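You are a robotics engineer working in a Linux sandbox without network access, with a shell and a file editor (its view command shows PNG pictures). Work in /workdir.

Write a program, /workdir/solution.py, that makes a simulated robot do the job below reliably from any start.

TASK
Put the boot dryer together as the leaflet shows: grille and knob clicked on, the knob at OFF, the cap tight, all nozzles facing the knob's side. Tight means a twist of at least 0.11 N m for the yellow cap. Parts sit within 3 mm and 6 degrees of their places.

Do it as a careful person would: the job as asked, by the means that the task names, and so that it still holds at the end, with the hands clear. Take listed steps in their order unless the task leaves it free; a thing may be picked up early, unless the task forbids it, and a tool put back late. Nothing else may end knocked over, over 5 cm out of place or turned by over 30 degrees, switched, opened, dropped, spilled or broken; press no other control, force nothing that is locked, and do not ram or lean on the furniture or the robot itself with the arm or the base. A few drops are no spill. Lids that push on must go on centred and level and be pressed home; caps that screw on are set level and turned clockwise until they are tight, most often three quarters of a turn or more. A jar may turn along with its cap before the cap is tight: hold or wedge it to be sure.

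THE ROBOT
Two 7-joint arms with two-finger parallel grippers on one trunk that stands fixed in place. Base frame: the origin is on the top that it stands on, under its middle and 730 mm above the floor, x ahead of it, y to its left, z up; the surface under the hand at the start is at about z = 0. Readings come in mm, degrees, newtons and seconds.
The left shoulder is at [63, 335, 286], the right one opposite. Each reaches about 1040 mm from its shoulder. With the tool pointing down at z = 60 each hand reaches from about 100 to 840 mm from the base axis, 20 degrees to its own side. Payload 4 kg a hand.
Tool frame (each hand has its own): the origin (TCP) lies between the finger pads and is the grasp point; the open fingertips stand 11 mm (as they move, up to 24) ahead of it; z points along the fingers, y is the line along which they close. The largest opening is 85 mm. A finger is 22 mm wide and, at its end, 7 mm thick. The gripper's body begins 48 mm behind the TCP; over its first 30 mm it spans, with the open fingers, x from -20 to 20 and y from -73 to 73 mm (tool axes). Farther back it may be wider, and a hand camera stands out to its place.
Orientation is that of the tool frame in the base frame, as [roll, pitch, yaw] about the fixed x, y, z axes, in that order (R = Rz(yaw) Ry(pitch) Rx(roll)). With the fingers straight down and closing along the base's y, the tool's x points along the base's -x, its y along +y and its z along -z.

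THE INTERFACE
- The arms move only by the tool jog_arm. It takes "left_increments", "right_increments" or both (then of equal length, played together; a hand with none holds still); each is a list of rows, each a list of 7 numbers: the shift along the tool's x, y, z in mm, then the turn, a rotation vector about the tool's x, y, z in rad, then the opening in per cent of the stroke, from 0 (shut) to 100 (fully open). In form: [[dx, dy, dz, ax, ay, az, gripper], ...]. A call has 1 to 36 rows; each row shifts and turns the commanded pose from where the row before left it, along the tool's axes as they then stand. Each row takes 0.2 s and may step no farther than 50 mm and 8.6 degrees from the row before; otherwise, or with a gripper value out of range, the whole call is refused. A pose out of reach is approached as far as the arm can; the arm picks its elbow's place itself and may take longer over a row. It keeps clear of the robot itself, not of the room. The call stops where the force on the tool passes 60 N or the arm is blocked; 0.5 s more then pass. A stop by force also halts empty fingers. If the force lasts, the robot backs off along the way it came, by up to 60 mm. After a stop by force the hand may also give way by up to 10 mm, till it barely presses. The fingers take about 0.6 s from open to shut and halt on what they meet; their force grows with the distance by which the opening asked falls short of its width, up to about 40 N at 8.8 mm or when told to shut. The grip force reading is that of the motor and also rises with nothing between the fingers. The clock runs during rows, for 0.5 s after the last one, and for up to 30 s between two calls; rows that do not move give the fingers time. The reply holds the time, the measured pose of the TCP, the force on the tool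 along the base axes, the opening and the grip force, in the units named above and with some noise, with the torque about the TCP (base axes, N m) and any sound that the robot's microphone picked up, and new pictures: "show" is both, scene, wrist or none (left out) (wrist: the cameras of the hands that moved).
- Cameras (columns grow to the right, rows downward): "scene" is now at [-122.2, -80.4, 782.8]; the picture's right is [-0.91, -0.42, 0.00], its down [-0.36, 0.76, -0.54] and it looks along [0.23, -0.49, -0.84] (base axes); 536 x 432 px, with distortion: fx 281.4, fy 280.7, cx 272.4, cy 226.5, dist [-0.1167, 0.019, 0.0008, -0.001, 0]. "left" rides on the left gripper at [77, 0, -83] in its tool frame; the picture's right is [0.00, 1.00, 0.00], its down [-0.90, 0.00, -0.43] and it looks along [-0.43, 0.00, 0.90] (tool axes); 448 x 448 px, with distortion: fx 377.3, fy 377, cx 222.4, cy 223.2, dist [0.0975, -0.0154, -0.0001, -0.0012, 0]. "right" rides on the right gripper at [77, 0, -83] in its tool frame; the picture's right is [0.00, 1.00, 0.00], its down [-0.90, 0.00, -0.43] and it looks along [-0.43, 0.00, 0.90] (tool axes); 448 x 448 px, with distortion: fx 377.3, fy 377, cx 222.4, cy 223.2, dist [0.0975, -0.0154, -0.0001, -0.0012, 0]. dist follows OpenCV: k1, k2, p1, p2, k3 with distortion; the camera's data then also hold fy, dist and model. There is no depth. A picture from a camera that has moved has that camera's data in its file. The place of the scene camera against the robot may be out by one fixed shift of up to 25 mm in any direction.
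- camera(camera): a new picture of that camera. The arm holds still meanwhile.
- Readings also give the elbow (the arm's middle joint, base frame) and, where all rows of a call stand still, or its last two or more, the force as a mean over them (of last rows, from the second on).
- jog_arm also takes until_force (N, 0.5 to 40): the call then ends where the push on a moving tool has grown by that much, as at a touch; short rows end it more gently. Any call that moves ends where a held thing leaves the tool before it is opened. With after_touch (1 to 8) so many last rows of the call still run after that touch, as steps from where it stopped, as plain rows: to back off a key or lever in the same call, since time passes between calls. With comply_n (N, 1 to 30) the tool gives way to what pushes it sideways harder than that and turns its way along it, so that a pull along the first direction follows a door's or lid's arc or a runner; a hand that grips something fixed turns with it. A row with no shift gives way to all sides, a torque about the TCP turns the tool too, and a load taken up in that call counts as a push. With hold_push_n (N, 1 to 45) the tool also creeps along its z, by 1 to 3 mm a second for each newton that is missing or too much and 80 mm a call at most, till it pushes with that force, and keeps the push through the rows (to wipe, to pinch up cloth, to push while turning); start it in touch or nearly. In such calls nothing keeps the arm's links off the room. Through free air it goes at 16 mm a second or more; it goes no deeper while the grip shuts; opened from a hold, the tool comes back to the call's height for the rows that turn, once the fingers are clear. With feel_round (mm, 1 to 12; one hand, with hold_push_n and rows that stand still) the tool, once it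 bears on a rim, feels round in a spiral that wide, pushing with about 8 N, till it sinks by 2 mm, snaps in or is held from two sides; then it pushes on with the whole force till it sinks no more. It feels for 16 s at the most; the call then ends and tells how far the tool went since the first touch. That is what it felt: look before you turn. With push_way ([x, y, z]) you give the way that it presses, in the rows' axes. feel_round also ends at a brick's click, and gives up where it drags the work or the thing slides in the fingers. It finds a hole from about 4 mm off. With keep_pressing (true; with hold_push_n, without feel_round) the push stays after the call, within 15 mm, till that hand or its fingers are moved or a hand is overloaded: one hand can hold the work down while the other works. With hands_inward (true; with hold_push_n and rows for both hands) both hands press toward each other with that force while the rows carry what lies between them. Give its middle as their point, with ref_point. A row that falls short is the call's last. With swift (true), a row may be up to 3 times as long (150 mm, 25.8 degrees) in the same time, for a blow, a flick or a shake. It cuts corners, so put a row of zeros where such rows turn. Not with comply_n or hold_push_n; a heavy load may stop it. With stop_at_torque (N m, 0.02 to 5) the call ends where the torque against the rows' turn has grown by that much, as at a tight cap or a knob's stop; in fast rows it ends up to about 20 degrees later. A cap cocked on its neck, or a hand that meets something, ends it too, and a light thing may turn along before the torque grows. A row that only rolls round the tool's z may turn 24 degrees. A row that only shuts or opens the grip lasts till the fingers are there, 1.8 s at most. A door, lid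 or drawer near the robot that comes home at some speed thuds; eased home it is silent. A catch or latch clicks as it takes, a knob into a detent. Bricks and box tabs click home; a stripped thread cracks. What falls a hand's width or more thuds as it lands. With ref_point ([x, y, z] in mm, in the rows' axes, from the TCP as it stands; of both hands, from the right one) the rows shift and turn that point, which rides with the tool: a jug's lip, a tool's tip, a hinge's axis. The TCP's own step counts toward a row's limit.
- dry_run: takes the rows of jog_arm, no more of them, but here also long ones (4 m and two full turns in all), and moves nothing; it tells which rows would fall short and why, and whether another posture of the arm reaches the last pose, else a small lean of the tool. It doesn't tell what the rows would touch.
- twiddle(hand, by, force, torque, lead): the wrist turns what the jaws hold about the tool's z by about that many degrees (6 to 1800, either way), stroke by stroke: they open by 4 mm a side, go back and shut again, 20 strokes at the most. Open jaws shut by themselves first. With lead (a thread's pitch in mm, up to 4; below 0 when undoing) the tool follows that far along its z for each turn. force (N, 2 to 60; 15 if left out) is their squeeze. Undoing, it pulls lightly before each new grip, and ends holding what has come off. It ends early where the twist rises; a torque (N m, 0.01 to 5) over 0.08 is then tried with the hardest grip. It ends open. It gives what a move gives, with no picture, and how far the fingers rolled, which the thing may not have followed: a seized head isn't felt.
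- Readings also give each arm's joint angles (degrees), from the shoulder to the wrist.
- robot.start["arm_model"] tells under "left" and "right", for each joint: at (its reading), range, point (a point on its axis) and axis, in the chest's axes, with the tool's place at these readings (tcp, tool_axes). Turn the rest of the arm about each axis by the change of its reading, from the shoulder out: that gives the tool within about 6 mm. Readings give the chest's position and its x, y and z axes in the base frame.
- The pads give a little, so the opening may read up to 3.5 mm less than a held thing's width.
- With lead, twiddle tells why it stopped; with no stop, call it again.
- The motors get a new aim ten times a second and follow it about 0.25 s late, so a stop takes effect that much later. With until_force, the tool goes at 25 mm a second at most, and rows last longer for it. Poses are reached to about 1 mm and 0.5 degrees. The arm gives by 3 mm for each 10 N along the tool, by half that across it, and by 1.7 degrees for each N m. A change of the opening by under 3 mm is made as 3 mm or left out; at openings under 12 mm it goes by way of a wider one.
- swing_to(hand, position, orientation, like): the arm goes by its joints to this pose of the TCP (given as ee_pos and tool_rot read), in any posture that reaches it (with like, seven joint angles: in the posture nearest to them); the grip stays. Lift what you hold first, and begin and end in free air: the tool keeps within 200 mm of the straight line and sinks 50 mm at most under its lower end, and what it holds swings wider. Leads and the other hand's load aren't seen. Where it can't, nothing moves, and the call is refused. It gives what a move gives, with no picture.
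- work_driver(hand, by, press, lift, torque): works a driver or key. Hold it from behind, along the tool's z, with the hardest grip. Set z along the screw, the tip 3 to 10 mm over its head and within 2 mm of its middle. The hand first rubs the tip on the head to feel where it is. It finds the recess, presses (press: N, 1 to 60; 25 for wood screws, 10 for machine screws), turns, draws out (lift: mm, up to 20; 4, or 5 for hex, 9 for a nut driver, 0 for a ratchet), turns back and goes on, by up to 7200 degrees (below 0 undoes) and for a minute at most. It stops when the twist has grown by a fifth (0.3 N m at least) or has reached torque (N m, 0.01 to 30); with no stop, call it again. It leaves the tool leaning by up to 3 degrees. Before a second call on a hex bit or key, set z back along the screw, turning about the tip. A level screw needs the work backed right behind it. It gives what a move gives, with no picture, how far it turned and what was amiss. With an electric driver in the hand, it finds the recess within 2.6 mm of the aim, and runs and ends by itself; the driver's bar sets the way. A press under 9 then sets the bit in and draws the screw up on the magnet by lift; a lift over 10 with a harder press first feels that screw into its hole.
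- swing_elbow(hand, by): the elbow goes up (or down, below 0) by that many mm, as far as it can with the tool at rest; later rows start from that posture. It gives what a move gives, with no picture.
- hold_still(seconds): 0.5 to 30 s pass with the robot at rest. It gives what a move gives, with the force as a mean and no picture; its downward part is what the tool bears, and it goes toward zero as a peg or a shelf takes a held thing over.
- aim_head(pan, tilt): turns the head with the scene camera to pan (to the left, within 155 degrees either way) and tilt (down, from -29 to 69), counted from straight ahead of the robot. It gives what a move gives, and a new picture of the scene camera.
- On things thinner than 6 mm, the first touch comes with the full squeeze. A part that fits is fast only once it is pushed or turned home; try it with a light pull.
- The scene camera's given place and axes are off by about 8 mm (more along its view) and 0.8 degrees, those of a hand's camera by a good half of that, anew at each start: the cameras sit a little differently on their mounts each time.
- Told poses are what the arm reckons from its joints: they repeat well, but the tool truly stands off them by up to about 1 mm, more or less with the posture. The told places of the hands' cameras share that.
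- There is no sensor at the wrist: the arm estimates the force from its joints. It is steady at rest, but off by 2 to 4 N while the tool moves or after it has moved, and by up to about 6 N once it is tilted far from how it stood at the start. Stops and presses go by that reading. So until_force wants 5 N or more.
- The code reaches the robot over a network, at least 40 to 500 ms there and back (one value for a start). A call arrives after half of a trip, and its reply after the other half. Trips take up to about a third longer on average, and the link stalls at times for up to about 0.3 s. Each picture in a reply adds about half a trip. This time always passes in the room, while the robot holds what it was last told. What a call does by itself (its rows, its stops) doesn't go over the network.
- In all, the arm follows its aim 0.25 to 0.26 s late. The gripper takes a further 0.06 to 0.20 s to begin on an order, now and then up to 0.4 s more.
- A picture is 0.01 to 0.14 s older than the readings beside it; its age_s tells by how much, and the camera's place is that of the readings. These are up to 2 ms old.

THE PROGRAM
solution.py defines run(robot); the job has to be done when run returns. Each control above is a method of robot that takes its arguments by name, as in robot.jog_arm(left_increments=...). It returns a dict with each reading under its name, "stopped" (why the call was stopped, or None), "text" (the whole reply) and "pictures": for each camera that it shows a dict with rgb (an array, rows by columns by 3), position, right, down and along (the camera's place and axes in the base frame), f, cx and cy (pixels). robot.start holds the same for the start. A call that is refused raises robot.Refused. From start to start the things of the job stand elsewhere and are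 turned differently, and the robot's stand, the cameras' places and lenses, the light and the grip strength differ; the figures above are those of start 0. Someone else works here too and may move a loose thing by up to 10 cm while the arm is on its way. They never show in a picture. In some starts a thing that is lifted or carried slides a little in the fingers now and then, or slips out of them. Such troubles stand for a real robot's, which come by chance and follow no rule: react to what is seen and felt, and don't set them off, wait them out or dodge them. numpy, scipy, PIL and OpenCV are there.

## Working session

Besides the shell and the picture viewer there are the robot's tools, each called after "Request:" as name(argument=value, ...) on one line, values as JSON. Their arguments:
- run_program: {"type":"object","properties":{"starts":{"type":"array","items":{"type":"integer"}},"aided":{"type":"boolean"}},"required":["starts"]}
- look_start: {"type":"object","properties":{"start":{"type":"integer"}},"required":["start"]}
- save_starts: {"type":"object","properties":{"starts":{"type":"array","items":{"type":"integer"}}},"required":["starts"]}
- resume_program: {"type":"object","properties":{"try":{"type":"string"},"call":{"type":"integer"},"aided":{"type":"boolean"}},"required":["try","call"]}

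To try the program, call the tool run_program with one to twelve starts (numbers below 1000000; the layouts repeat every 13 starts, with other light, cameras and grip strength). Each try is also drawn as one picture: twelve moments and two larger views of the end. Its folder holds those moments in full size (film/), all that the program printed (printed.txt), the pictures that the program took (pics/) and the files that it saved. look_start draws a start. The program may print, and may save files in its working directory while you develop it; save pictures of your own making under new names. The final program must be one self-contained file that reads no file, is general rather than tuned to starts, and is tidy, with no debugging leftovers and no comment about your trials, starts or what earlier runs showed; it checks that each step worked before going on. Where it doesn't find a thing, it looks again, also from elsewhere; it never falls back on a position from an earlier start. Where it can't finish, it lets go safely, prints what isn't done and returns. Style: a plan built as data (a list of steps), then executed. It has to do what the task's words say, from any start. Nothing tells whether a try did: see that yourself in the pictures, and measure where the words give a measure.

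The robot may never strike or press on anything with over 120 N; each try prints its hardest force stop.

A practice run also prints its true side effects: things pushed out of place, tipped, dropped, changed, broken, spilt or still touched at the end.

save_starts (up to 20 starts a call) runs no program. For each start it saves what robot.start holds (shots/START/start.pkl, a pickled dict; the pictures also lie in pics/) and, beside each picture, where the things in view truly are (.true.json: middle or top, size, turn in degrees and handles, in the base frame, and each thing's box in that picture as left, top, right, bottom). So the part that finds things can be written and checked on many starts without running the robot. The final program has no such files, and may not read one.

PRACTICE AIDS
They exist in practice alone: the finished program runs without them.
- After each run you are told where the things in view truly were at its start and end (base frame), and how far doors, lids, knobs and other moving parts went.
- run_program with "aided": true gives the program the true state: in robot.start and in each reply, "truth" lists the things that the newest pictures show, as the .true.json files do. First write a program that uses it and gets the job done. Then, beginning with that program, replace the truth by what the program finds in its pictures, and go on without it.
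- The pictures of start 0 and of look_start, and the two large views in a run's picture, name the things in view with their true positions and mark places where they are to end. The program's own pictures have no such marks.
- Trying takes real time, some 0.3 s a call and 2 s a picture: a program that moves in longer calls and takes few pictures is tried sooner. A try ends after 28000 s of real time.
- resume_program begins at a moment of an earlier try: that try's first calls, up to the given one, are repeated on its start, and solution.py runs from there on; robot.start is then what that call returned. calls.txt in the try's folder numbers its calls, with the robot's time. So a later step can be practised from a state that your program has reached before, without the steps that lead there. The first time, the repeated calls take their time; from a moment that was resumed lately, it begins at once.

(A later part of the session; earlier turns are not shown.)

```bash
cd /workdir && ls -la src dev tmp | head -120 && cat dev/build.sh && cat dev/ed.py
```

```text
dev:
total 88
drwxr-xr-x  2 agent agent 4096 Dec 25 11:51 .
drwxr-xr-x 10 agent agent 4096 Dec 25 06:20 ..
-rw-r--r--  1 agent agent 4157 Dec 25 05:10 base.py
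-rwxr-xr-x  1 agent agent  361 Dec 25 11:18 build.sh
-rw-r--r--  1 agent agent  438 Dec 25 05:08 crop.py
-rw-r--r--  1 agent agent  818 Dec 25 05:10 e1.py
-rw-r--r--  1 agent agent 2121 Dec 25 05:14 e2.py
-rw-r--r--  1 agent agent  331 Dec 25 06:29 ed.py
-rw-r--r--  1 agent agent 3527 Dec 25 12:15 inj.py
-rw-r--r--  1 agent agent 1214 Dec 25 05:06 kin.py
-rw-r--r--  1 agent agent 3801 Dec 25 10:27 lib.py
-rw-r--r--  1 agent agent 1133 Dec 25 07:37 margins.py
-rw-r--r--  1 agent agent  452 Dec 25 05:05 mont.py
-rwxr-xr-x  1 agent agent  256 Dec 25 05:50 par.sh
-rw-r--r--  1 agent agent 3702 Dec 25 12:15 rec.py
-rw-r--r--  1 agent agent 3677 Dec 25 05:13 vis0.py
-rw-r--r--  1 agent agent 3583 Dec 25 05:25 x1.py
-rw-r--r--  1 agent agent 1147 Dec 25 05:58 x2.py
-rw-r--r--  1 agent agent   94 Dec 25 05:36 x3.py
-rw-r--r--  1 agent agent 2037 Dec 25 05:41 x4.py
-rw-r--r--  1 agent agent 1707 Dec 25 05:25 x_common.py

src:
total 108
drwxr-xr-x  2 agent agent  4096 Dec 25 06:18 .
drwxr-xr-x 10 agent agent  4096 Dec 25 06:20 ..
-rw-r--r--  1 agent agent  9276 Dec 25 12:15 10_geometry.py
-rw-r--r--  1 agent agent  7454 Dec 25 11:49 20_kit.py
-rw-r--r--  1 agent agent 10476 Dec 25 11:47 30_camera.py
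-rw-r--r--  1 agent agent  6541 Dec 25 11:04 40_find.py
-rw-r--r--  1 agent agent  6418 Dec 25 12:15 50_arm.py
-rw-r--r--  1 agent agent  9748 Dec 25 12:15 60_scene.py
-rw-r--r--  1 agent agent 10748 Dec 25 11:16 70_planner.py
-rw-r--r--  1 agent agent 25966 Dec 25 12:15 80_job.py

tmp:
total 497200
drwxr-xr-x  5 agent agent      4096 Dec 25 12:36 .
drwxr-xr-x 10 agent agent      4096 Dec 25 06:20 ..
-rw-r--r--  1 agent agent     86627 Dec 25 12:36 _all.py
-rw-r--r--  1 agent agent      1565 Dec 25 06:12 a.py
-rw-r--r--  1 agent agent      1135 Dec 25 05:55 b.py
-rw-r--r--  1 agent agent      2197 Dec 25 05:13 ba.py
-rw-r--r--  1 agent agent       600 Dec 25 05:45 bsd.pkl
-rw-r--r--  1 agent agent       928 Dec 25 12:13 c.py
-rw-r--r--  1 agent agent  17380914 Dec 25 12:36 cand0.pkl
-rw-r--r--  1 agent agent  17337153 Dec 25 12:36 cand1.pkl
-rw-r--r--  1 agent agent    689796 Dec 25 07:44 cols.pkl
-rw-r--r--  1 agent agent       176 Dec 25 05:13 corr0.npy
-rw-r--r--  1 agent agent      1219 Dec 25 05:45 d14.py
-rw-r--r--  1 agent agent      8686 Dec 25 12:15 e.py
-rw-r--r--  1 agent agent      1465 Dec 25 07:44 f.py
-rw-r--r--  1 agent agent      2053 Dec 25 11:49 h.py
-rw-r--r--  1 agent agent       661 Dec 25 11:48 h2.py
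-rw-r--r--  1 agent agent 226165418 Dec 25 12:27 hand0.pkl
-rw-r--r--  1 agent agent 225562539 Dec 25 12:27 hand1.pkl
-rw-r--r--  1 agent agent       308 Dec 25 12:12 k.py
-rw-r--r--  1 agent agent       909 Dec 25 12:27 l0.py
-rw-r--r--  1 agent agent       833 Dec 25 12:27 l1.py
-rw-r--r--  1 agent agent      1246 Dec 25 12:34 l2.py
-rw-r--r--  1 agent agent      2110 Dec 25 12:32 l3.py
-rw-r--r--  1 agent agent      1092 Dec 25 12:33 l4.py
-rw-r--r--  1 agent agent       273 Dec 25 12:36 l5.py
-rw-r--r--  1 agent agent   1667111 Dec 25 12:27 m.png
-rw-r--r--  1 agent agent    380046 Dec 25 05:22 m2.png
-rw-r--r--  1 agent agent      1181 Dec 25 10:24 mem.py
-rw-r--r--  1 agent agent   7950653 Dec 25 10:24 memviews.pkl
-rw-r--r--  1 agent agent       256 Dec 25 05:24 mount0.npy
-rw-r--r--  1 agent agent         4 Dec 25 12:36 o0.txt
-rw-r--r--  1 agent agent         4 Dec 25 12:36 o1.txt
-rw-r--r--  1 agent agent      1043 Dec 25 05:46 oa.txt
-rw-r--r--  1 agent agent      1089 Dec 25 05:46 ob.txt
-rw-r--r--  1 agent agent      3532 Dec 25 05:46 opt.py
-rw-r--r--  1 agent agent      2362 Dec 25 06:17 p.py
-rw-r--r--  1 agent agent    210931 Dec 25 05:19 r_blue_s1.png
-rw-r--r--  1 agent agent    208500 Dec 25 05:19 r_blue_s2.png
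-rw-r--r--  1 agent agent    213192 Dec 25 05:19 r_blue_u.png
-rw-r--r--  1 agent agent    294628 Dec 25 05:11 r_duct_a.png
-rw-r--r--  1 agent agent    277977 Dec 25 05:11 r_duct_b.png
-rw-r--r--  1 agent agent    209498 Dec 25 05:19 r_duct_s1.png
-rw-r--r--  1 agent agent    208579 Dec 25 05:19 r_duct_s2.png
-rw-r--r--  1 agent agent    215108 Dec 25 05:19 r_duct_u.png
-rw-r--r--  1 agent agent    254547 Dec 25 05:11 r_filter_a.png
-rw-r--r--  1 agent agent    267012 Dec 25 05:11 r_filter_b.png
-rw-r--r--  1 agent agent    255469 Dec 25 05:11 r_grille_a.png
-rw-r--r--  1 agent agent    270308 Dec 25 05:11 r_grille_b.png
-rw-r--r--  1 agent agent    208077 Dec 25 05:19 r_grille_s1.png
-rw-r--r--  1 agent agent    208111 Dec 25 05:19 r_grille_s2.png
-rw-r--r--  1 agent agent    209570 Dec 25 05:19 r_grille_u.png
-rw-r--r--  1 agent agent    206653 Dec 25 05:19 r_knob_s1.png
-rw-r--r--  1 agent agent    210019 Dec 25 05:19 r_knob_s2.png
-rw-r--r--  1 agent agent    213883 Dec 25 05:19 r_knob_u.png
-rw-r--r--  1 agent agent    286253 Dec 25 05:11 r_leaf_a.png
-rw-r--r--  1 agent agent    287506 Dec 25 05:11 r_leaf_b.png
-rw-r--r--  1 agent agent    273240 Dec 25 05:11 r_noz_a.png
-rw-r--r--  1 agent agent    271715 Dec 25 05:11 r_noz_b.png
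-rw-r--r--  1 agent agent    275272 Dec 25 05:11 r_noz_c.png
-rw-r--r--  1 agent agent    209983 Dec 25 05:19 r_orange_s1.png
-rw-r--r--  1 agent agent    210870 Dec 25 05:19 r_orange_s2.png
-rw-r--r--  1 agent agent    213844 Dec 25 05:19 r_orange_u.png
-rw-r--r--  1 agent agent    262223 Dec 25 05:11 r_ov_0.png
-rw-r--r--  1 agent agent    266779 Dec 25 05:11 r_ov_1.png
-rw-r--r--  1 agent agent    258637 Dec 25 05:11 r_ov_2.png
-rw-r--r--  1 agent agent      1764 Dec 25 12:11 s.py
-rw-r--r--  1 agent agent      1493 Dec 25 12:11 s2.py
-rw-r--r--  1 agent agent      1736 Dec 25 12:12 s3.py
-rw-r--r--  1 agent agent     43230 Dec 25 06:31 scenes0.pkl
-rw-r--r--  1 agent agent     45036 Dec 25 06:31 scenes1.pkl
-rw-r--r--  1 agent agent   2050980 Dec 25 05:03 scenes_a.png
-rw-r--r--  1 agent agent   2381672 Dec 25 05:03 scenes_b.png
-rw-r--r--  1 agent agent     83474 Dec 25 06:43 sol_018.py
-rw-r--r--  1 agent agent     85699 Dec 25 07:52 sol_021.py
drwxr-xr-x  2 agent agent      4096 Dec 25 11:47 src_023
drwxr-xr-x  2 agent agent      4096 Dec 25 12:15 src_024
drwxr-xr-x  2 agent agent      4096 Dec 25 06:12 src_v0
-rw-r--r--  1 agent agent      2406 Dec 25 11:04 t.py
-rw-r--r--  1 agent agent       742 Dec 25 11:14 t2.py
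-rw-r--r--  1 agent agent      1400 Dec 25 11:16 t3.py
#!/bin/bash
# dev/build.sh [final | inj 'python settings']
cd /workdir
if [ "$1" = final ]; then cat src/*.py > solution.py
elif [ "$1" = inj ]; then (cat src/*.py dev/rec.py; echo 'DROP={}; MOVE=0; SEED=""; RARE={}'; echo "$2"; cat dev/inj.py) > solution.py
else cat src/*.py dev/rec.py > solution.py; fi
python3 -m py_compile solution.py && wc -l solution.py
def sub(p,*pairs):
    p='/workdir/src/'+p; s=open(p).read()
    for a,b in pairs:
        assert s.count(a)==1,(p,s.count(a),a)
        s=s.replace(a,b)
    open(p,'w').write(s)
def block(p,a,b,new):
    p='/workdir/src/'+p; s=open(p).read(); i=s.index(a); j=s.index(b,i+1) if b else len(s)
    open(p,'w').write(s[:i]+new+s[j:])
```

```bash
cd /workdir && cat src/80_job*
```

```text
# ---------------------------------------------------------------- doing the job

ATTEMPTS = 8
TOUCH, GENTLE, FIRM = 6, 10, 30
CAP_TORQUE, CAP_PITCH, CAP_TURN = 0.24, 3, 660
SURVEY_HEIGHT, LOAD_HANG = 345, 70
FIRST_SURVEY, SECOND_SURVEY = (280, -20, 0), (270, 0, 70)


class Setback(Exception):
    """A move went wrong in a way that another attempt can mend."""


class Astray(Setback):
    """A setback that may mean that the housing has been moved."""


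class Stuck(Exception):
    """The job can't go on."""


class Job:
    def __init__(self, robot):
        self.robot = robot
        self.hand = Hand(robot, "right")
        self.arm = self.hand.arm
        self.scene = Scene(self.arm)
        self.planner = Planner(self.arm, self.scene)
        self.load = None
        self.last_seen = None
        self.overview = []
        self.undone = []

    # ---- moving

    def move(self, poses, **options):
        """Jogs through poses. With options a stop is expected and returned; otherwise it is a setback."""
        stopped = self.hand.jog(poses, **options)
        self.check_load(stopped)
        if stopped and not options:
            raise Astray(stopped)
        return stopped

    def check_load(self, stopped=None):
        if self.load and ("left the tool" in (stopped or "") or self.hand.width < self.load.width - 6):
            kind, self.last_seen = self.load.kind, (self.hand.pose @ inv(self.load.pose))[:3, 3]
            self.load = None
            raise Setback(f"the {kind.name} slipped out of the fingers")

    def go(self, pose, step=25, **options):
        return self.move(between(self.hand.pose, pose, step, 6), **options)

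    def settle(self, pose):
        """Goes to a pose close by and trims off what the arm falls short."""
        for _ in range(3):
            if within(self.hand.pose, pose, 0.4, 0.3):
                return
            self.move(between(self.hand.pose, pose, 10, 4) + [pose])
        if gap(self.hand.pose, pose)[0] > 2:
            raise Astray("the arm fell short of a pose")

    def travel(self, goal, onward=()):
        """Goes to a pose on a clear path, in a posture from which the onward poses are in reach."""
        onward = respaced([goal, *onward], 20, 6) if len(onward) else []
        for unwound in (False, True):
            path, angles = self.planner.route(self.hand, goal, self.load)
            fine = path and self.arm.follow(angles, onward) is not None
            if path and unwound or fine and abs(angles[2]) < (25 if onward and not self.load else 65):
                return self.move(path)
            if not unwound:
                self.unwind(goal)
        raise Astray("no clear path was found")

    def unwind(self, goal):
        """Rises high over everything and swings into a plain posture, turned toward the goal."""
        tops = [apply(pose, shape.corners)[:, 2].max() for shape, pose in self.scene.things()]
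        height = max(tops + [260]) + 80 + (LOAD_HANG if self.load else 0)

        def overhead(tool):
            away = tool[:2, 3] - self.arm.shoulder[:2]
            bearing = np.clip(np.arctan2(away[1], away[0]), -1.1, 0.6)
            place = self.arm.shoulder[:2] + 340 * np.array([np.cos(bearing), np.sin(bearing)])
            return pointing_down((*place, height), np.clip(np.degrees(np.arctan2(tool[1, 0], tool[0, 0])), -130, 110))

        if self.hand.pose[2, 3] < height - 10:
            path, _ = self.planner.route(self.hand, overhead(self.hand.pose), self.load)
            self.move(path or between(self.hand.pose, lifted(self.hand.pose, height), 25, 6))
        self.swing(overhead(goal))

    def swing(self, pose):
        try:
            stopped = self.hand.swing(pose, self.arm.posture(pose))
        except self.robot.Refused as refusal:
            print("The arm would not swing:", refusal)
            return
        self.check_load(stopped)
        if stopped:
            raise Astray(stopped)

    def look(self):
        view = self.hand.look()
        self.check_load()
        return view

    # ---- looking

    def survey(self, x, tilt, offset):
        """Pictures of the whole work area from above."""
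        views = []
        for y in np.linspace(WORK_AREA[1][0] + 120, WORK_AREA[1][1] - 100, 6) + offset:
            tool = pointing_down((x, y, SURVEY_HEIGHT + (LOAD_HANG if self.load else 0)), 0, tilt)
            if self.planner.strain(tool) < np.inf:
                self.travel(tool)
                views.append(self.look())
                if self.load:
                    views[-1].cover(self.load.kind.solids, self.hand.pose @ inv(self.load.pose))
        return views

    def look_around(self, point, count=3):
        views = []
        for tool in self.planner.viewpoints(point, count):
            self.travel(tool)
            views.append(self.look())
        return views

    def make_room(self):
        """Parks the left hand and turns the right hand's camera outward."""
        left = Hand(self.robot, "left")
        left.go(lifted(left.pose, 380))
        left.go(frame(left.pose[:3, :3], (470, 300, 380)))
        self.go(lifted(self.hand.pose, SURVEY_HEIGHT))
        self.swing(pointing_down((280, WORK_AREA[1][0] + 120, SURVEY_HEIGHT), 0, -20))

    def spot_housing(self):
        """Rises and looks for the housing from above, a second time if need be; returns the pictures."""
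        if self.hand.pose[2, 3] < SURVEY_HEIGHT - 20:
            self.go(lifted(self.hand.pose, min(SURVEY_HEIGHT, self.planner.ceiling(self.hand.pose))))
        views = []
        for stance, step in ((FIRST_SURVEY, 15), (SECOND_SURVEY, 10)):
            views += self.survey(*stance)
            if self.scene.find_housing(views, step):
                return views
        raise Stuck("the housing is not in sight")

    def find_housing(self):
        """Finds the housing, and measures against it how the camera truly sits on the hand."""
        self.scene.housing, self.hand.mount = None, np.eye(4)
        self.overview = self.spot_housing()
        views = self.overview + self.look_around(apply(self.scene.housing, DECK * Z), 4)
        for _ in range(2):
            self.scene.housing, self.hand.mount = calibrate(views, self.scene.housing, self.hand.mount)
        return support(HOUSING.shape, self.scene.housing, views)[0] > 0.6

    def find_parts(self):
        """Lists the parts that stand on the table, looking a second time if any is missing."""
        for kind in STOCK:
            self.scene.find(kind, self.overview, grid(*WORK_AREA, 5))
        if any(map(self.scene.missing, STOCK)):
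            self.overview += self.survey(*SECOND_SURVEY)
            self.take_stock(self.overview, grid(*WORK_AREA, 5))
        self.scene.note_surroundings(self.overview)
        self.overview = []

    def take_stock(self, views, spots):
        """Brings the list of loose parts up to date with new pictures."""
        self.scene.review(views)
        for fallen, kind in itertools.product((False, True), STOCK):
            if self.scene.missing(kind):
                self.scene.find(kind, views, spots, fallen)

    def search(self, kind):
        """Looks for a part that has gone from its place: first close by, then everywhere."""
        if not self.load:
            self.hand.grip(85)
        views = []
        if self.last_seen is not None:
            x, y, _ = self.last_seen
            spots = grid(*WORK_AREA, 5)
            views = self.look_around(np.array([x, y, 30]))
            self.take_stock(views, spots[norm(spots[:, :2] - (x, y), axis=1) < 190])
        for stance in (FIRST_SURVEY, SECOND_SURVEY):
            if self.scene.missing(kind):
                views += self.survey(*stance)
                self.take_stock(views, grid(*WORK_AREA, 5))
        if not any(part.kind is kind for part in self.scene.loose):
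            raise Stuck(f"no {kind.name} was found")

    def track_housing(self, view, seat):
        """Refines the housing's pose near a seat; returns how it has moved."""
        before = self.scene.housing
        held = [(self.load.kind.rough, view.tool @ inv(self.load.pose))] if self.load else []
        if not self.scene.follow_housing([view], seat[:3, 3], held):
            raise Astray("the housing was not where it had been seen")
        return self.scene.housing @ inv(before)

    def track_load(self, view):
        """Measures how the part sits in the fingers."""
        kind, held = self.load.kind, view.tool @ inv(self.load.pose)
        guesses = [held]
        if support(kind.shape, fit(kind.shape, held, [view], IN_FINGERS, view.tool), [view])[0] < 0.7:
            slides = np.array([view.tool @ shift(x, 0, z) @ turn(Y, pitch) @ inv(self.load.pose) for x, z, pitch
                               in itertools.product(range(-18, 19, 3), range(-15, 31, 3), range(-50, 51, 5))])
            guesses += likely_poses(kind, slides, [view], 2.5, 12)
        poses = [fit(kind.shape, guess, [view], IN_FINGERS, view.tool) for guess in guesses]
        scores = np.array([support(kind.shape, pose, [view])[0] for pose in poses])
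        scores[1:] -= 0.08
        if scores.max() > 0.35:
            self.load.pose = inv(poses[scores.argmax()]) @ view.tool

    # ---- picking and placing

    def confirm(self, part, distance, degrees):
        """Looks at a loose part; a setback unless it is about where it was thought to be."""
        before, self.last_seen = part.pose, part.centre
        if not self.scene.locate(part, [self.look()]):
            self.scene.loose.remove(part)
            raise Setback(f"the {part.kind.name} was not where it had been seen")
        if not within(before, part.pose, distance, degrees):
            raise Setback(f"the {part.kind.name} had shifted")

    def pick(self, part, grasp):
        """Takes a loose part, after checking from close by where it is."""
        self.hand.opening = grasp.opening
        tool = part.pose @ grasp.pose
        self.travel(backed(tool, HOVER), [tool, raised(tool, HOVER)])
        self.confirm(part, 8, 12)
        tool = part.pose @ grasp.pose
        try:
            self.go(backed(tool, 50))
            if not self.go(tool, 5, until_force=TOUCH + 2):
                self.settle(tool)
            self.confirm(part, 4, 8)
            self.scene.loose.remove(part)
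            if gap(self.hand.pose, tool)[0] > 4:
                raise Setback(f"the fingers did not get round the {part.kind.name}")
            self.hand.grip(0)
            if abs(self.hand.width - grasp.width) > 5:
                raise Setback(f"the fingers did not close on the {part.kind.name}")
        except Setback:
            self.withdraw(grasp.opening)
            raise
        self.load = Grasp(part.kind, squared(inv(part.pose) @ self.hand.pose, grasp.pose), grasp.width)
        start = self.hand.pose
        self.move(between(start, raised(start, 24), 6, 6) + between(raised(start, 24), raised(start, NEAR), 12, 6))

    def withdraw(self, opening):
        """Opens the fingers and backs them off."""
        self.load = None
        self.hand.grip(opening)
        start = self.hand.pose
        self.move(between(start, backed(start, 30), 10, 6) + between(backed(start, 30), backed(start, HOVER), 25, 6))

    def line_up(self, seat):
        """Brings the held part just over a seat, steering by the pictures; returns the seat's pose."""
        place, height = seat.pose, NEAR
        for _ in range(8):
            obstacles = self.scene.things() + self.scene.fixtures
            here = Seat(place, seat.depth, seat.drop)
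            if self.planner.effort(self.load, here, obstacles) == np.inf or height == NEAR:
                turned = self.planner.best_turning(self.load, here, obstacles)[1]
                if turned is None:
                    return None
                self.load, height = turned, NEAR
            tool = raised(place, seat.depth + height) @ self.load.pose
            if not within(self.hand.pose, tool, NEAR + 5, 10):
                self.travel(tool, [place @ self.load.pose])
            self.settle(tool)
            view = self.look()
            self.track_load(view)
            if seat.on_housing:
                place = self.track_support(view, self.track_housing(view, place) @ place)
            distance, swing = gap(tool, raised(place, seat.depth + height) @ self.load.pose)
            if height < NEAR and distance < 2.5 and swing < 2.5:
                break
            height = 8 if distance < 8 and swing < 8 else NEAR - 1
        self.settle(raised(place, seat.depth + 6) @ self.load.pose)
        return place

    def track_support(self, view, place):
        """Corrects a seat for how the duct beneath it stands."""
        if place[2, 3] < DECK + SPIGOT:
            return place
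        duct = raised(place, -DUCT_RISE)
        obstacles = [(self.load.kind.rough, view.tool @ inv(self.load.pose))] + [
            (shape, pose) for shape, pose in self.scene.things() if gap(pose, duct)[0] > 10]
        pose = fit(DUCT.shape, duct, [view], (1.5, 1.5, 0, 0, 0, 1), obstacles=obstacles)
        return raised(pose, DUCT_RISE) if belief(DUCT, pose, [view], obstacles) > SURE else place

    def press(self, force, feel=0):
        """Pushes straight down, feeling round for the way in if asked to."""
        options = {"feel_round": feel} if feel else {}
        self.move([self.hand.pose] * 6, hold_push_n=force, push_way=(-Z @ self.hand.pose[:3, :3]).tolist(), **options)

    def sink(self, seat, place):
        """Lowers the held part till it bears, feeling round if that is on a rim; tells whether it is in."""
        def down():
            return (self.hand.pose @ inv(self.load.pose))[2, 3] - place[2, 3] <= seat.drop + 1

        if not self.go(raised(place, -8) @ self.load.pose, 2, until_force=TOUCH):
            raise Astray(f"nothing was felt under the {self.load.kind.name}")
        if not down():
            self.press(GENTLE, 3)
        if not down():
            self.track_load(self.look())
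        return down()

    def put(self, seat, clips=False):
        """Sets the held part into a seat, clicks it on if it clips, and lets go; False if the seat is out of reach."""
        for _ in range(4):
            place = self.line_up(seat)
            if place is None:
                return False
            if self.sink(seat, place):
                break
            self.go(raised(self.hand.pose, seat.depth + 10), 8)
        else:
            raise Astray(f"the {self.load.kind.name} would not go in")
        for feel in (0, 3, 0):
            if clips and not self.hand.clicked:
                self.press(FIRM, feel)
        self.last_seen = place[:3, 3]
        self.withdraw(self.load.opening)
        return True

    def set_aside(self, seat=None):
        """Sets the held part down, to be gripped anew."""
        kind = self.load.kind
        obstacles = self.scene.things() + self.scene.fixtures
        for seats in ([seat] if seat else [], self.planner.stands(kind), *self.planner.beds(kind)):
            costs = [self.planner.best_turning(self.load, option, obstacles)[0] for option in seats]
            if min(costs, default=np.inf) < np.inf and self.put(seats[np.argmin(costs)]):
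                return
        self.lay_down()

    def lay_down(self):
        """Lowers the held part onto a free spot, however it hangs in the fingers, and lets go."""
        kind = self.load.kind
        for spot in self.planner.free_spots(kind):
            tool = pointing_down((*spot[:2], 130))
            self.travel(tool)
            self.go(raised(tool, -125), 3, until_force=TOUCH)
            self.last_seen = spot
            return self.withdraw(self.load.opening + 10)
        raise Stuck(f"there is no place to set the {kind.name} down")

    def fetch(self, kind, goal):
        """Takes a part of the kind, with a grip that suits the goal or else a place on the way."""
        if self.scene.missing(kind):
            self.search(kind)
        parts = sorted((part for part in self.scene.loose if part.kind is kind),
                       key=lambda part: (part.standing, gap(part.pose, goal.pose)[0]))
        for part in parts:
            choice = None if kind.pointer and not part.standing else self.planner.transfer(part, [goal])
            choice = choice or self.planner.detour(part, goal)
            if choice:
                self.pick(part, choice[0])
                return choice[1]
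        raise Stuck(f"the {kind.name} lies where it can't be gripped")

    def inspect(self, part):
        """The pose in which a fitted part shows, or None; if that isn't its place, it is looked at from all sides."""
        pose = self.scene.inspect(part, [self.look()])
        if not self.scene.in_place(part, pose):
            pose = self.scene.inspect(part, self.look_around(apply(self.scene.housing, part.centre)))
        return pose

    def seat_for(self, step):
        return Seat(self.scene.housing @ shift(*step.place), step.depth, step.drop, True)

    # ---- the steps

    def insert(self, step):
        """Puts a part in its place and sees that it is there."""
        part = Part(step.kind, shift(*step.place))
        if not any(within(part.pose, other.pose, 1, 1) for other in self.scene.fitted):
            goal = self.seat_for(step)
            seat = goal if self.load else self.fetch(step.kind, goal)
            self.hand.clicked = False
            if seat is not goal or not self.put(goal, step.clips):
                self.set_aside(None if seat is goal else seat)
                return False
            self.scene.fitted.append(part)
        if step.clips and self.hand.clicked:
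            return True
        pose = self.inspect(self.scene.fitted[-1])
        if self.scene.in_place(part, pose):
            return True
        self.scene.fitted.pop()
        if pose is not None:
            self.scene.loose.append(Part(step.kind, pose))
        raise Astray(f"the {step.kind.name} is not in its place")

    def grip_in_place(self, part, grasps, goal):
        """Shuts the fingers on a fitted part, with a grasp that can take it to the goal; returns the grasp."""
        obstacles = self.scene.things(part) + self.scene.fixtures
        place = self.scene.housing @ part.pose
        costs = [grasp.cost + (angle(grasp.pose[:3, 2], -Z) / 20) ** 2 + sum(
            self.planner.effort(grasp, Seat(pose, drop=0), obstacles) for pose in (place, goal)) for grasp in grasps]
        if min(costs) == np.inf:
            raise Stuck(f"the {part.kind.name} is out of reach")
        grasp = grasps[np.argmin(costs)]
        self.hand.opening = grasp.opening
        self.travel(backed(place @ grasp.pose, HOVER), [place @ grasp.pose])
        self.track_housing(self.look(), place)
        tool = self.scene.housing @ part.pose @ grasp.pose
        self.go(backed(tool, 30))
        if self.go(tool, 4, until_force=TOUCH + 2) and gap(self.hand.pose, tool)[0] > 3:
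            self.withdraw(grasp.opening)
            raise Astray(f"the fingers did not get round the {part.kind.name}")
        self.settle(tool)
        self.hand.grip(0)
        return grasp

    def tighten(self, step):
        """Screws the cap down till the twist reaches the torque, and sees that it went down."""
        cap = self.scene.fitted[-1]
        grasps = [Grasp(CAP, pointing_down((0, 0, 18), yaw) @ shift(0, 0, 10 - fingertip(38.5)), 38.5)
                  for yaw in range(-120, 121, 20)]
        grasp = self.grip_in_place(cap, grasps, self.scene.housing @ cap.pose)
        wound, tight = 0, False
        while not tight and wound < 3 * CAP_TURN:
            stopped = self.hand.call("twiddle", hand="right", by=1.5 * CAP_TURN, torque=CAP_TORQUE, lead=CAP_PITCH)
            wound += max(self.hand.reply.get("fingers rolled", 0), 60)
            tight = "torque" in (stopped or "")
        askew = wound < 0.75 * CAP_TURN
        if askew:
            self.hand.call("twiddle", hand="right", by=-wound - 180, lead=-CAP_PITCH)
        self.withdraw(grasp.opening + 6)
        if askew:
            raise Setback("the cap jammed before it was down")
        if not tight:
            raise Stuck("the cap turns without getting tight")
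        cap.pose = shift(*step.place)
        return self.scene.in_place(cap, self.inspect(cap))

    def click(self, step):
        """Till the part is heard to click, presses on its middle with the lowest edge of the fingertips."""
        for force in (FIRM + 5, FIRM + 10, FIRM + 15):
            if self.hand.clicked:
                return
            self.hand.opening = 0
            self.travel(raised(self.poke(step), 40), [self.poke(step)])
            self.track_housing(self.look(), self.seat_for(step).pose)
            self.settle(raised(self.poke(step), 10))
            self.go(raised(self.poke(step), -5), 2, until_force=TOUCH)
            self.press(force)
            self.go(raised(self.hand.pose, 60))
        if not self.hand.clicked:
            self.undone.append(f"{step.title} (it was pressed, but no click was heard)")

    def poke(self, step):
        """The most upright easy tool pose in which the shut fingers touch the middle of a part's top."""
        top = apply(self.seat_for(step).pose, step.kind.height * Z)
        tools = [pointing_down(top, yaw, tilt) @ shift(-11 * np.sign(tilt), 0, -fingertip(0))
                 for tilt in (0, 10, 20) for yaw in range(-90, 91, 30)]
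        return min(tools, key=lambda tool: self.planner.strain(tool) + self.planner.strain(raised(tool, 60))
                   + angle(tool[:3, 2], -Z) / 3)

    def switch_off(self, step):
        """Reads the knob's mark and turns the knob till the mark is at OFF."""
        knob, goal = self.scene.fitted[-1], self.seat_for(step).pose
        views = [self.look()]
        self.track_housing(views[0], goal)
        goal = self.seat_for(step).pose
        pose = aim_pointer(fit(KNOB.shape, goal, views, SEATED), views)
        if pose is None:
            views = self.look_around(goal[:3, 3], 2)
            pose = aim_pointer(fit(KNOB.shape, goal, views, SEATED), views)
        if pose is None:
            raise Stuck("the knob's mark does not show")
        error = np.degrees(np.arctan2(pose[:3, 0] @ goal[:3, 1], pose[:3, 0] @ goal[:3, 0]))
        if abs(error) < 2:
            return True
        change = -np.clip(error, -40, 40)
        grasps = [grasp for grasp in KNOB.grasps if angle(grasp.pose[:3, 2], -Z) < 25 and grasp.cost == 0]
        grasp = self.grip_in_place(knob, grasps, goal @ turn(Z, change))
        axis, start = self.seat_for(step).pose, self.hand.pose
        self.move([axis @ turn(Z, change * min(1, share)) @ inv(axis) @ start for share in np.arange(1, 11) / 8])
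        self.withdraw(grasp.opening)
        return False

    def carry_out(self, step):
        """Repeats a step's action till its own check passes."""
        astray = False
        for _ in range(ATTEMPTS):
            try:
                if astray and step.kind:
                    self.spot_housing()
                    astray = False
                if step.action(self, *([step] if step.kind else [])) is not False:
                    return
            except Setback as setback:
                print(f"Trying again to {step.title}: {setback}.")
                astray = astray or isinstance(setback, Astray)
        raise Stuck("it did not work after several attempts")

    def finish(self):
        """Sets down what the hand still holds and lifts the hand clear."""
        try:
            if self.load:
                self.set_aside()
            self.unwind(self.hand.pose)
        except (Setback, Stuck, self.robot.Refused) as trouble:
            print("While clearing the hand:", trouble)


@dataclass(frozen=True)
class Step:
    """place: where the part's foot ends on the housing. depth: how far it goes in from the first touch.
    drop: how far above its place it may be let go. clips: it has to be pushed till it clicks."""
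    title: str
    action: object
    kind: Kind = None
    place: tuple = ()
    depth: float = 0
    drop: float = 2
    clips: bool = False


def plugged(kind, socket, level):
    """The step that plugs a part onto one of the four columns, over `level` ducts."""
    place = (*SOCKETS[socket], DECK - SPIGOT + 1 + level * DUCT_RISE)
    return Step(f"plug a {kind.name} onto column {socket + 1}", Job.insert, kind, place, SPIGOT, 5)


PLAN = [
    Step("move the hands out of the way", Job.make_room),
    Step("find the housing", Job.find_housing),
    Step("find the parts", Job.find_parts),
    Step("lay the filter in the recess", Job.insert, FILTER, (*RECESS, 43), depth=22, drop=17.5),
    Step("set the grille over the filter", Job.insert, GRILLE, (*RECESS, 59), depth=6, drop=3, clips=True),
    Step("click the grille on", Job.click, GRILLE, (*RECESS, 59)),
    Step("put the capsule in the neck", Job.insert, CAPSULE, (*NECK, 43), depth=33, drop=15),
    Step("set the cap on the neck", Job.insert, CAP, (*NECK, 71.5), depth=5, drop=1.5),
    Step("screw the cap tight", Job.tighten, CAP, (*NECK, 66)),
    Step("set the knob on the shaft", Job.insert, KNOB, (*SHAFT, 66), depth=10, drop=3, clips=True),
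    Step("click the knob on", Job.click, KNOB, (*SHAFT, 66)),
    Step("turn the knob to OFF", Job.switch_off, KNOB, (*SHAFT, 66)),
    *(plugged(DUCT, socket, 0) for socket in (3, 2, 1, 0)),
    *(plugged(SHOE, socket, 1) for socket in (1, 2)),
    *(plugged(DUCT, socket, 1) for socket in (3, 0)),
    *(plugged(BOOT, socket, 2) for socket in (0, 3)),
]


def run(robot):
    job = Job(robot)
    for index, step in enumerate(PLAN):
        try:
            job.carry_out(step)
        except (Stuck, robot.Refused) as trouble:
            print(f"Could not {step.title}: {trouble}.")
            job.undone += [left.title for left in PLAN[index:]]
            break
    job.finish()
    print("Not done: " + "; ".join(job.undone) + "." if job.undone else "The boot dryer is put together.")
```

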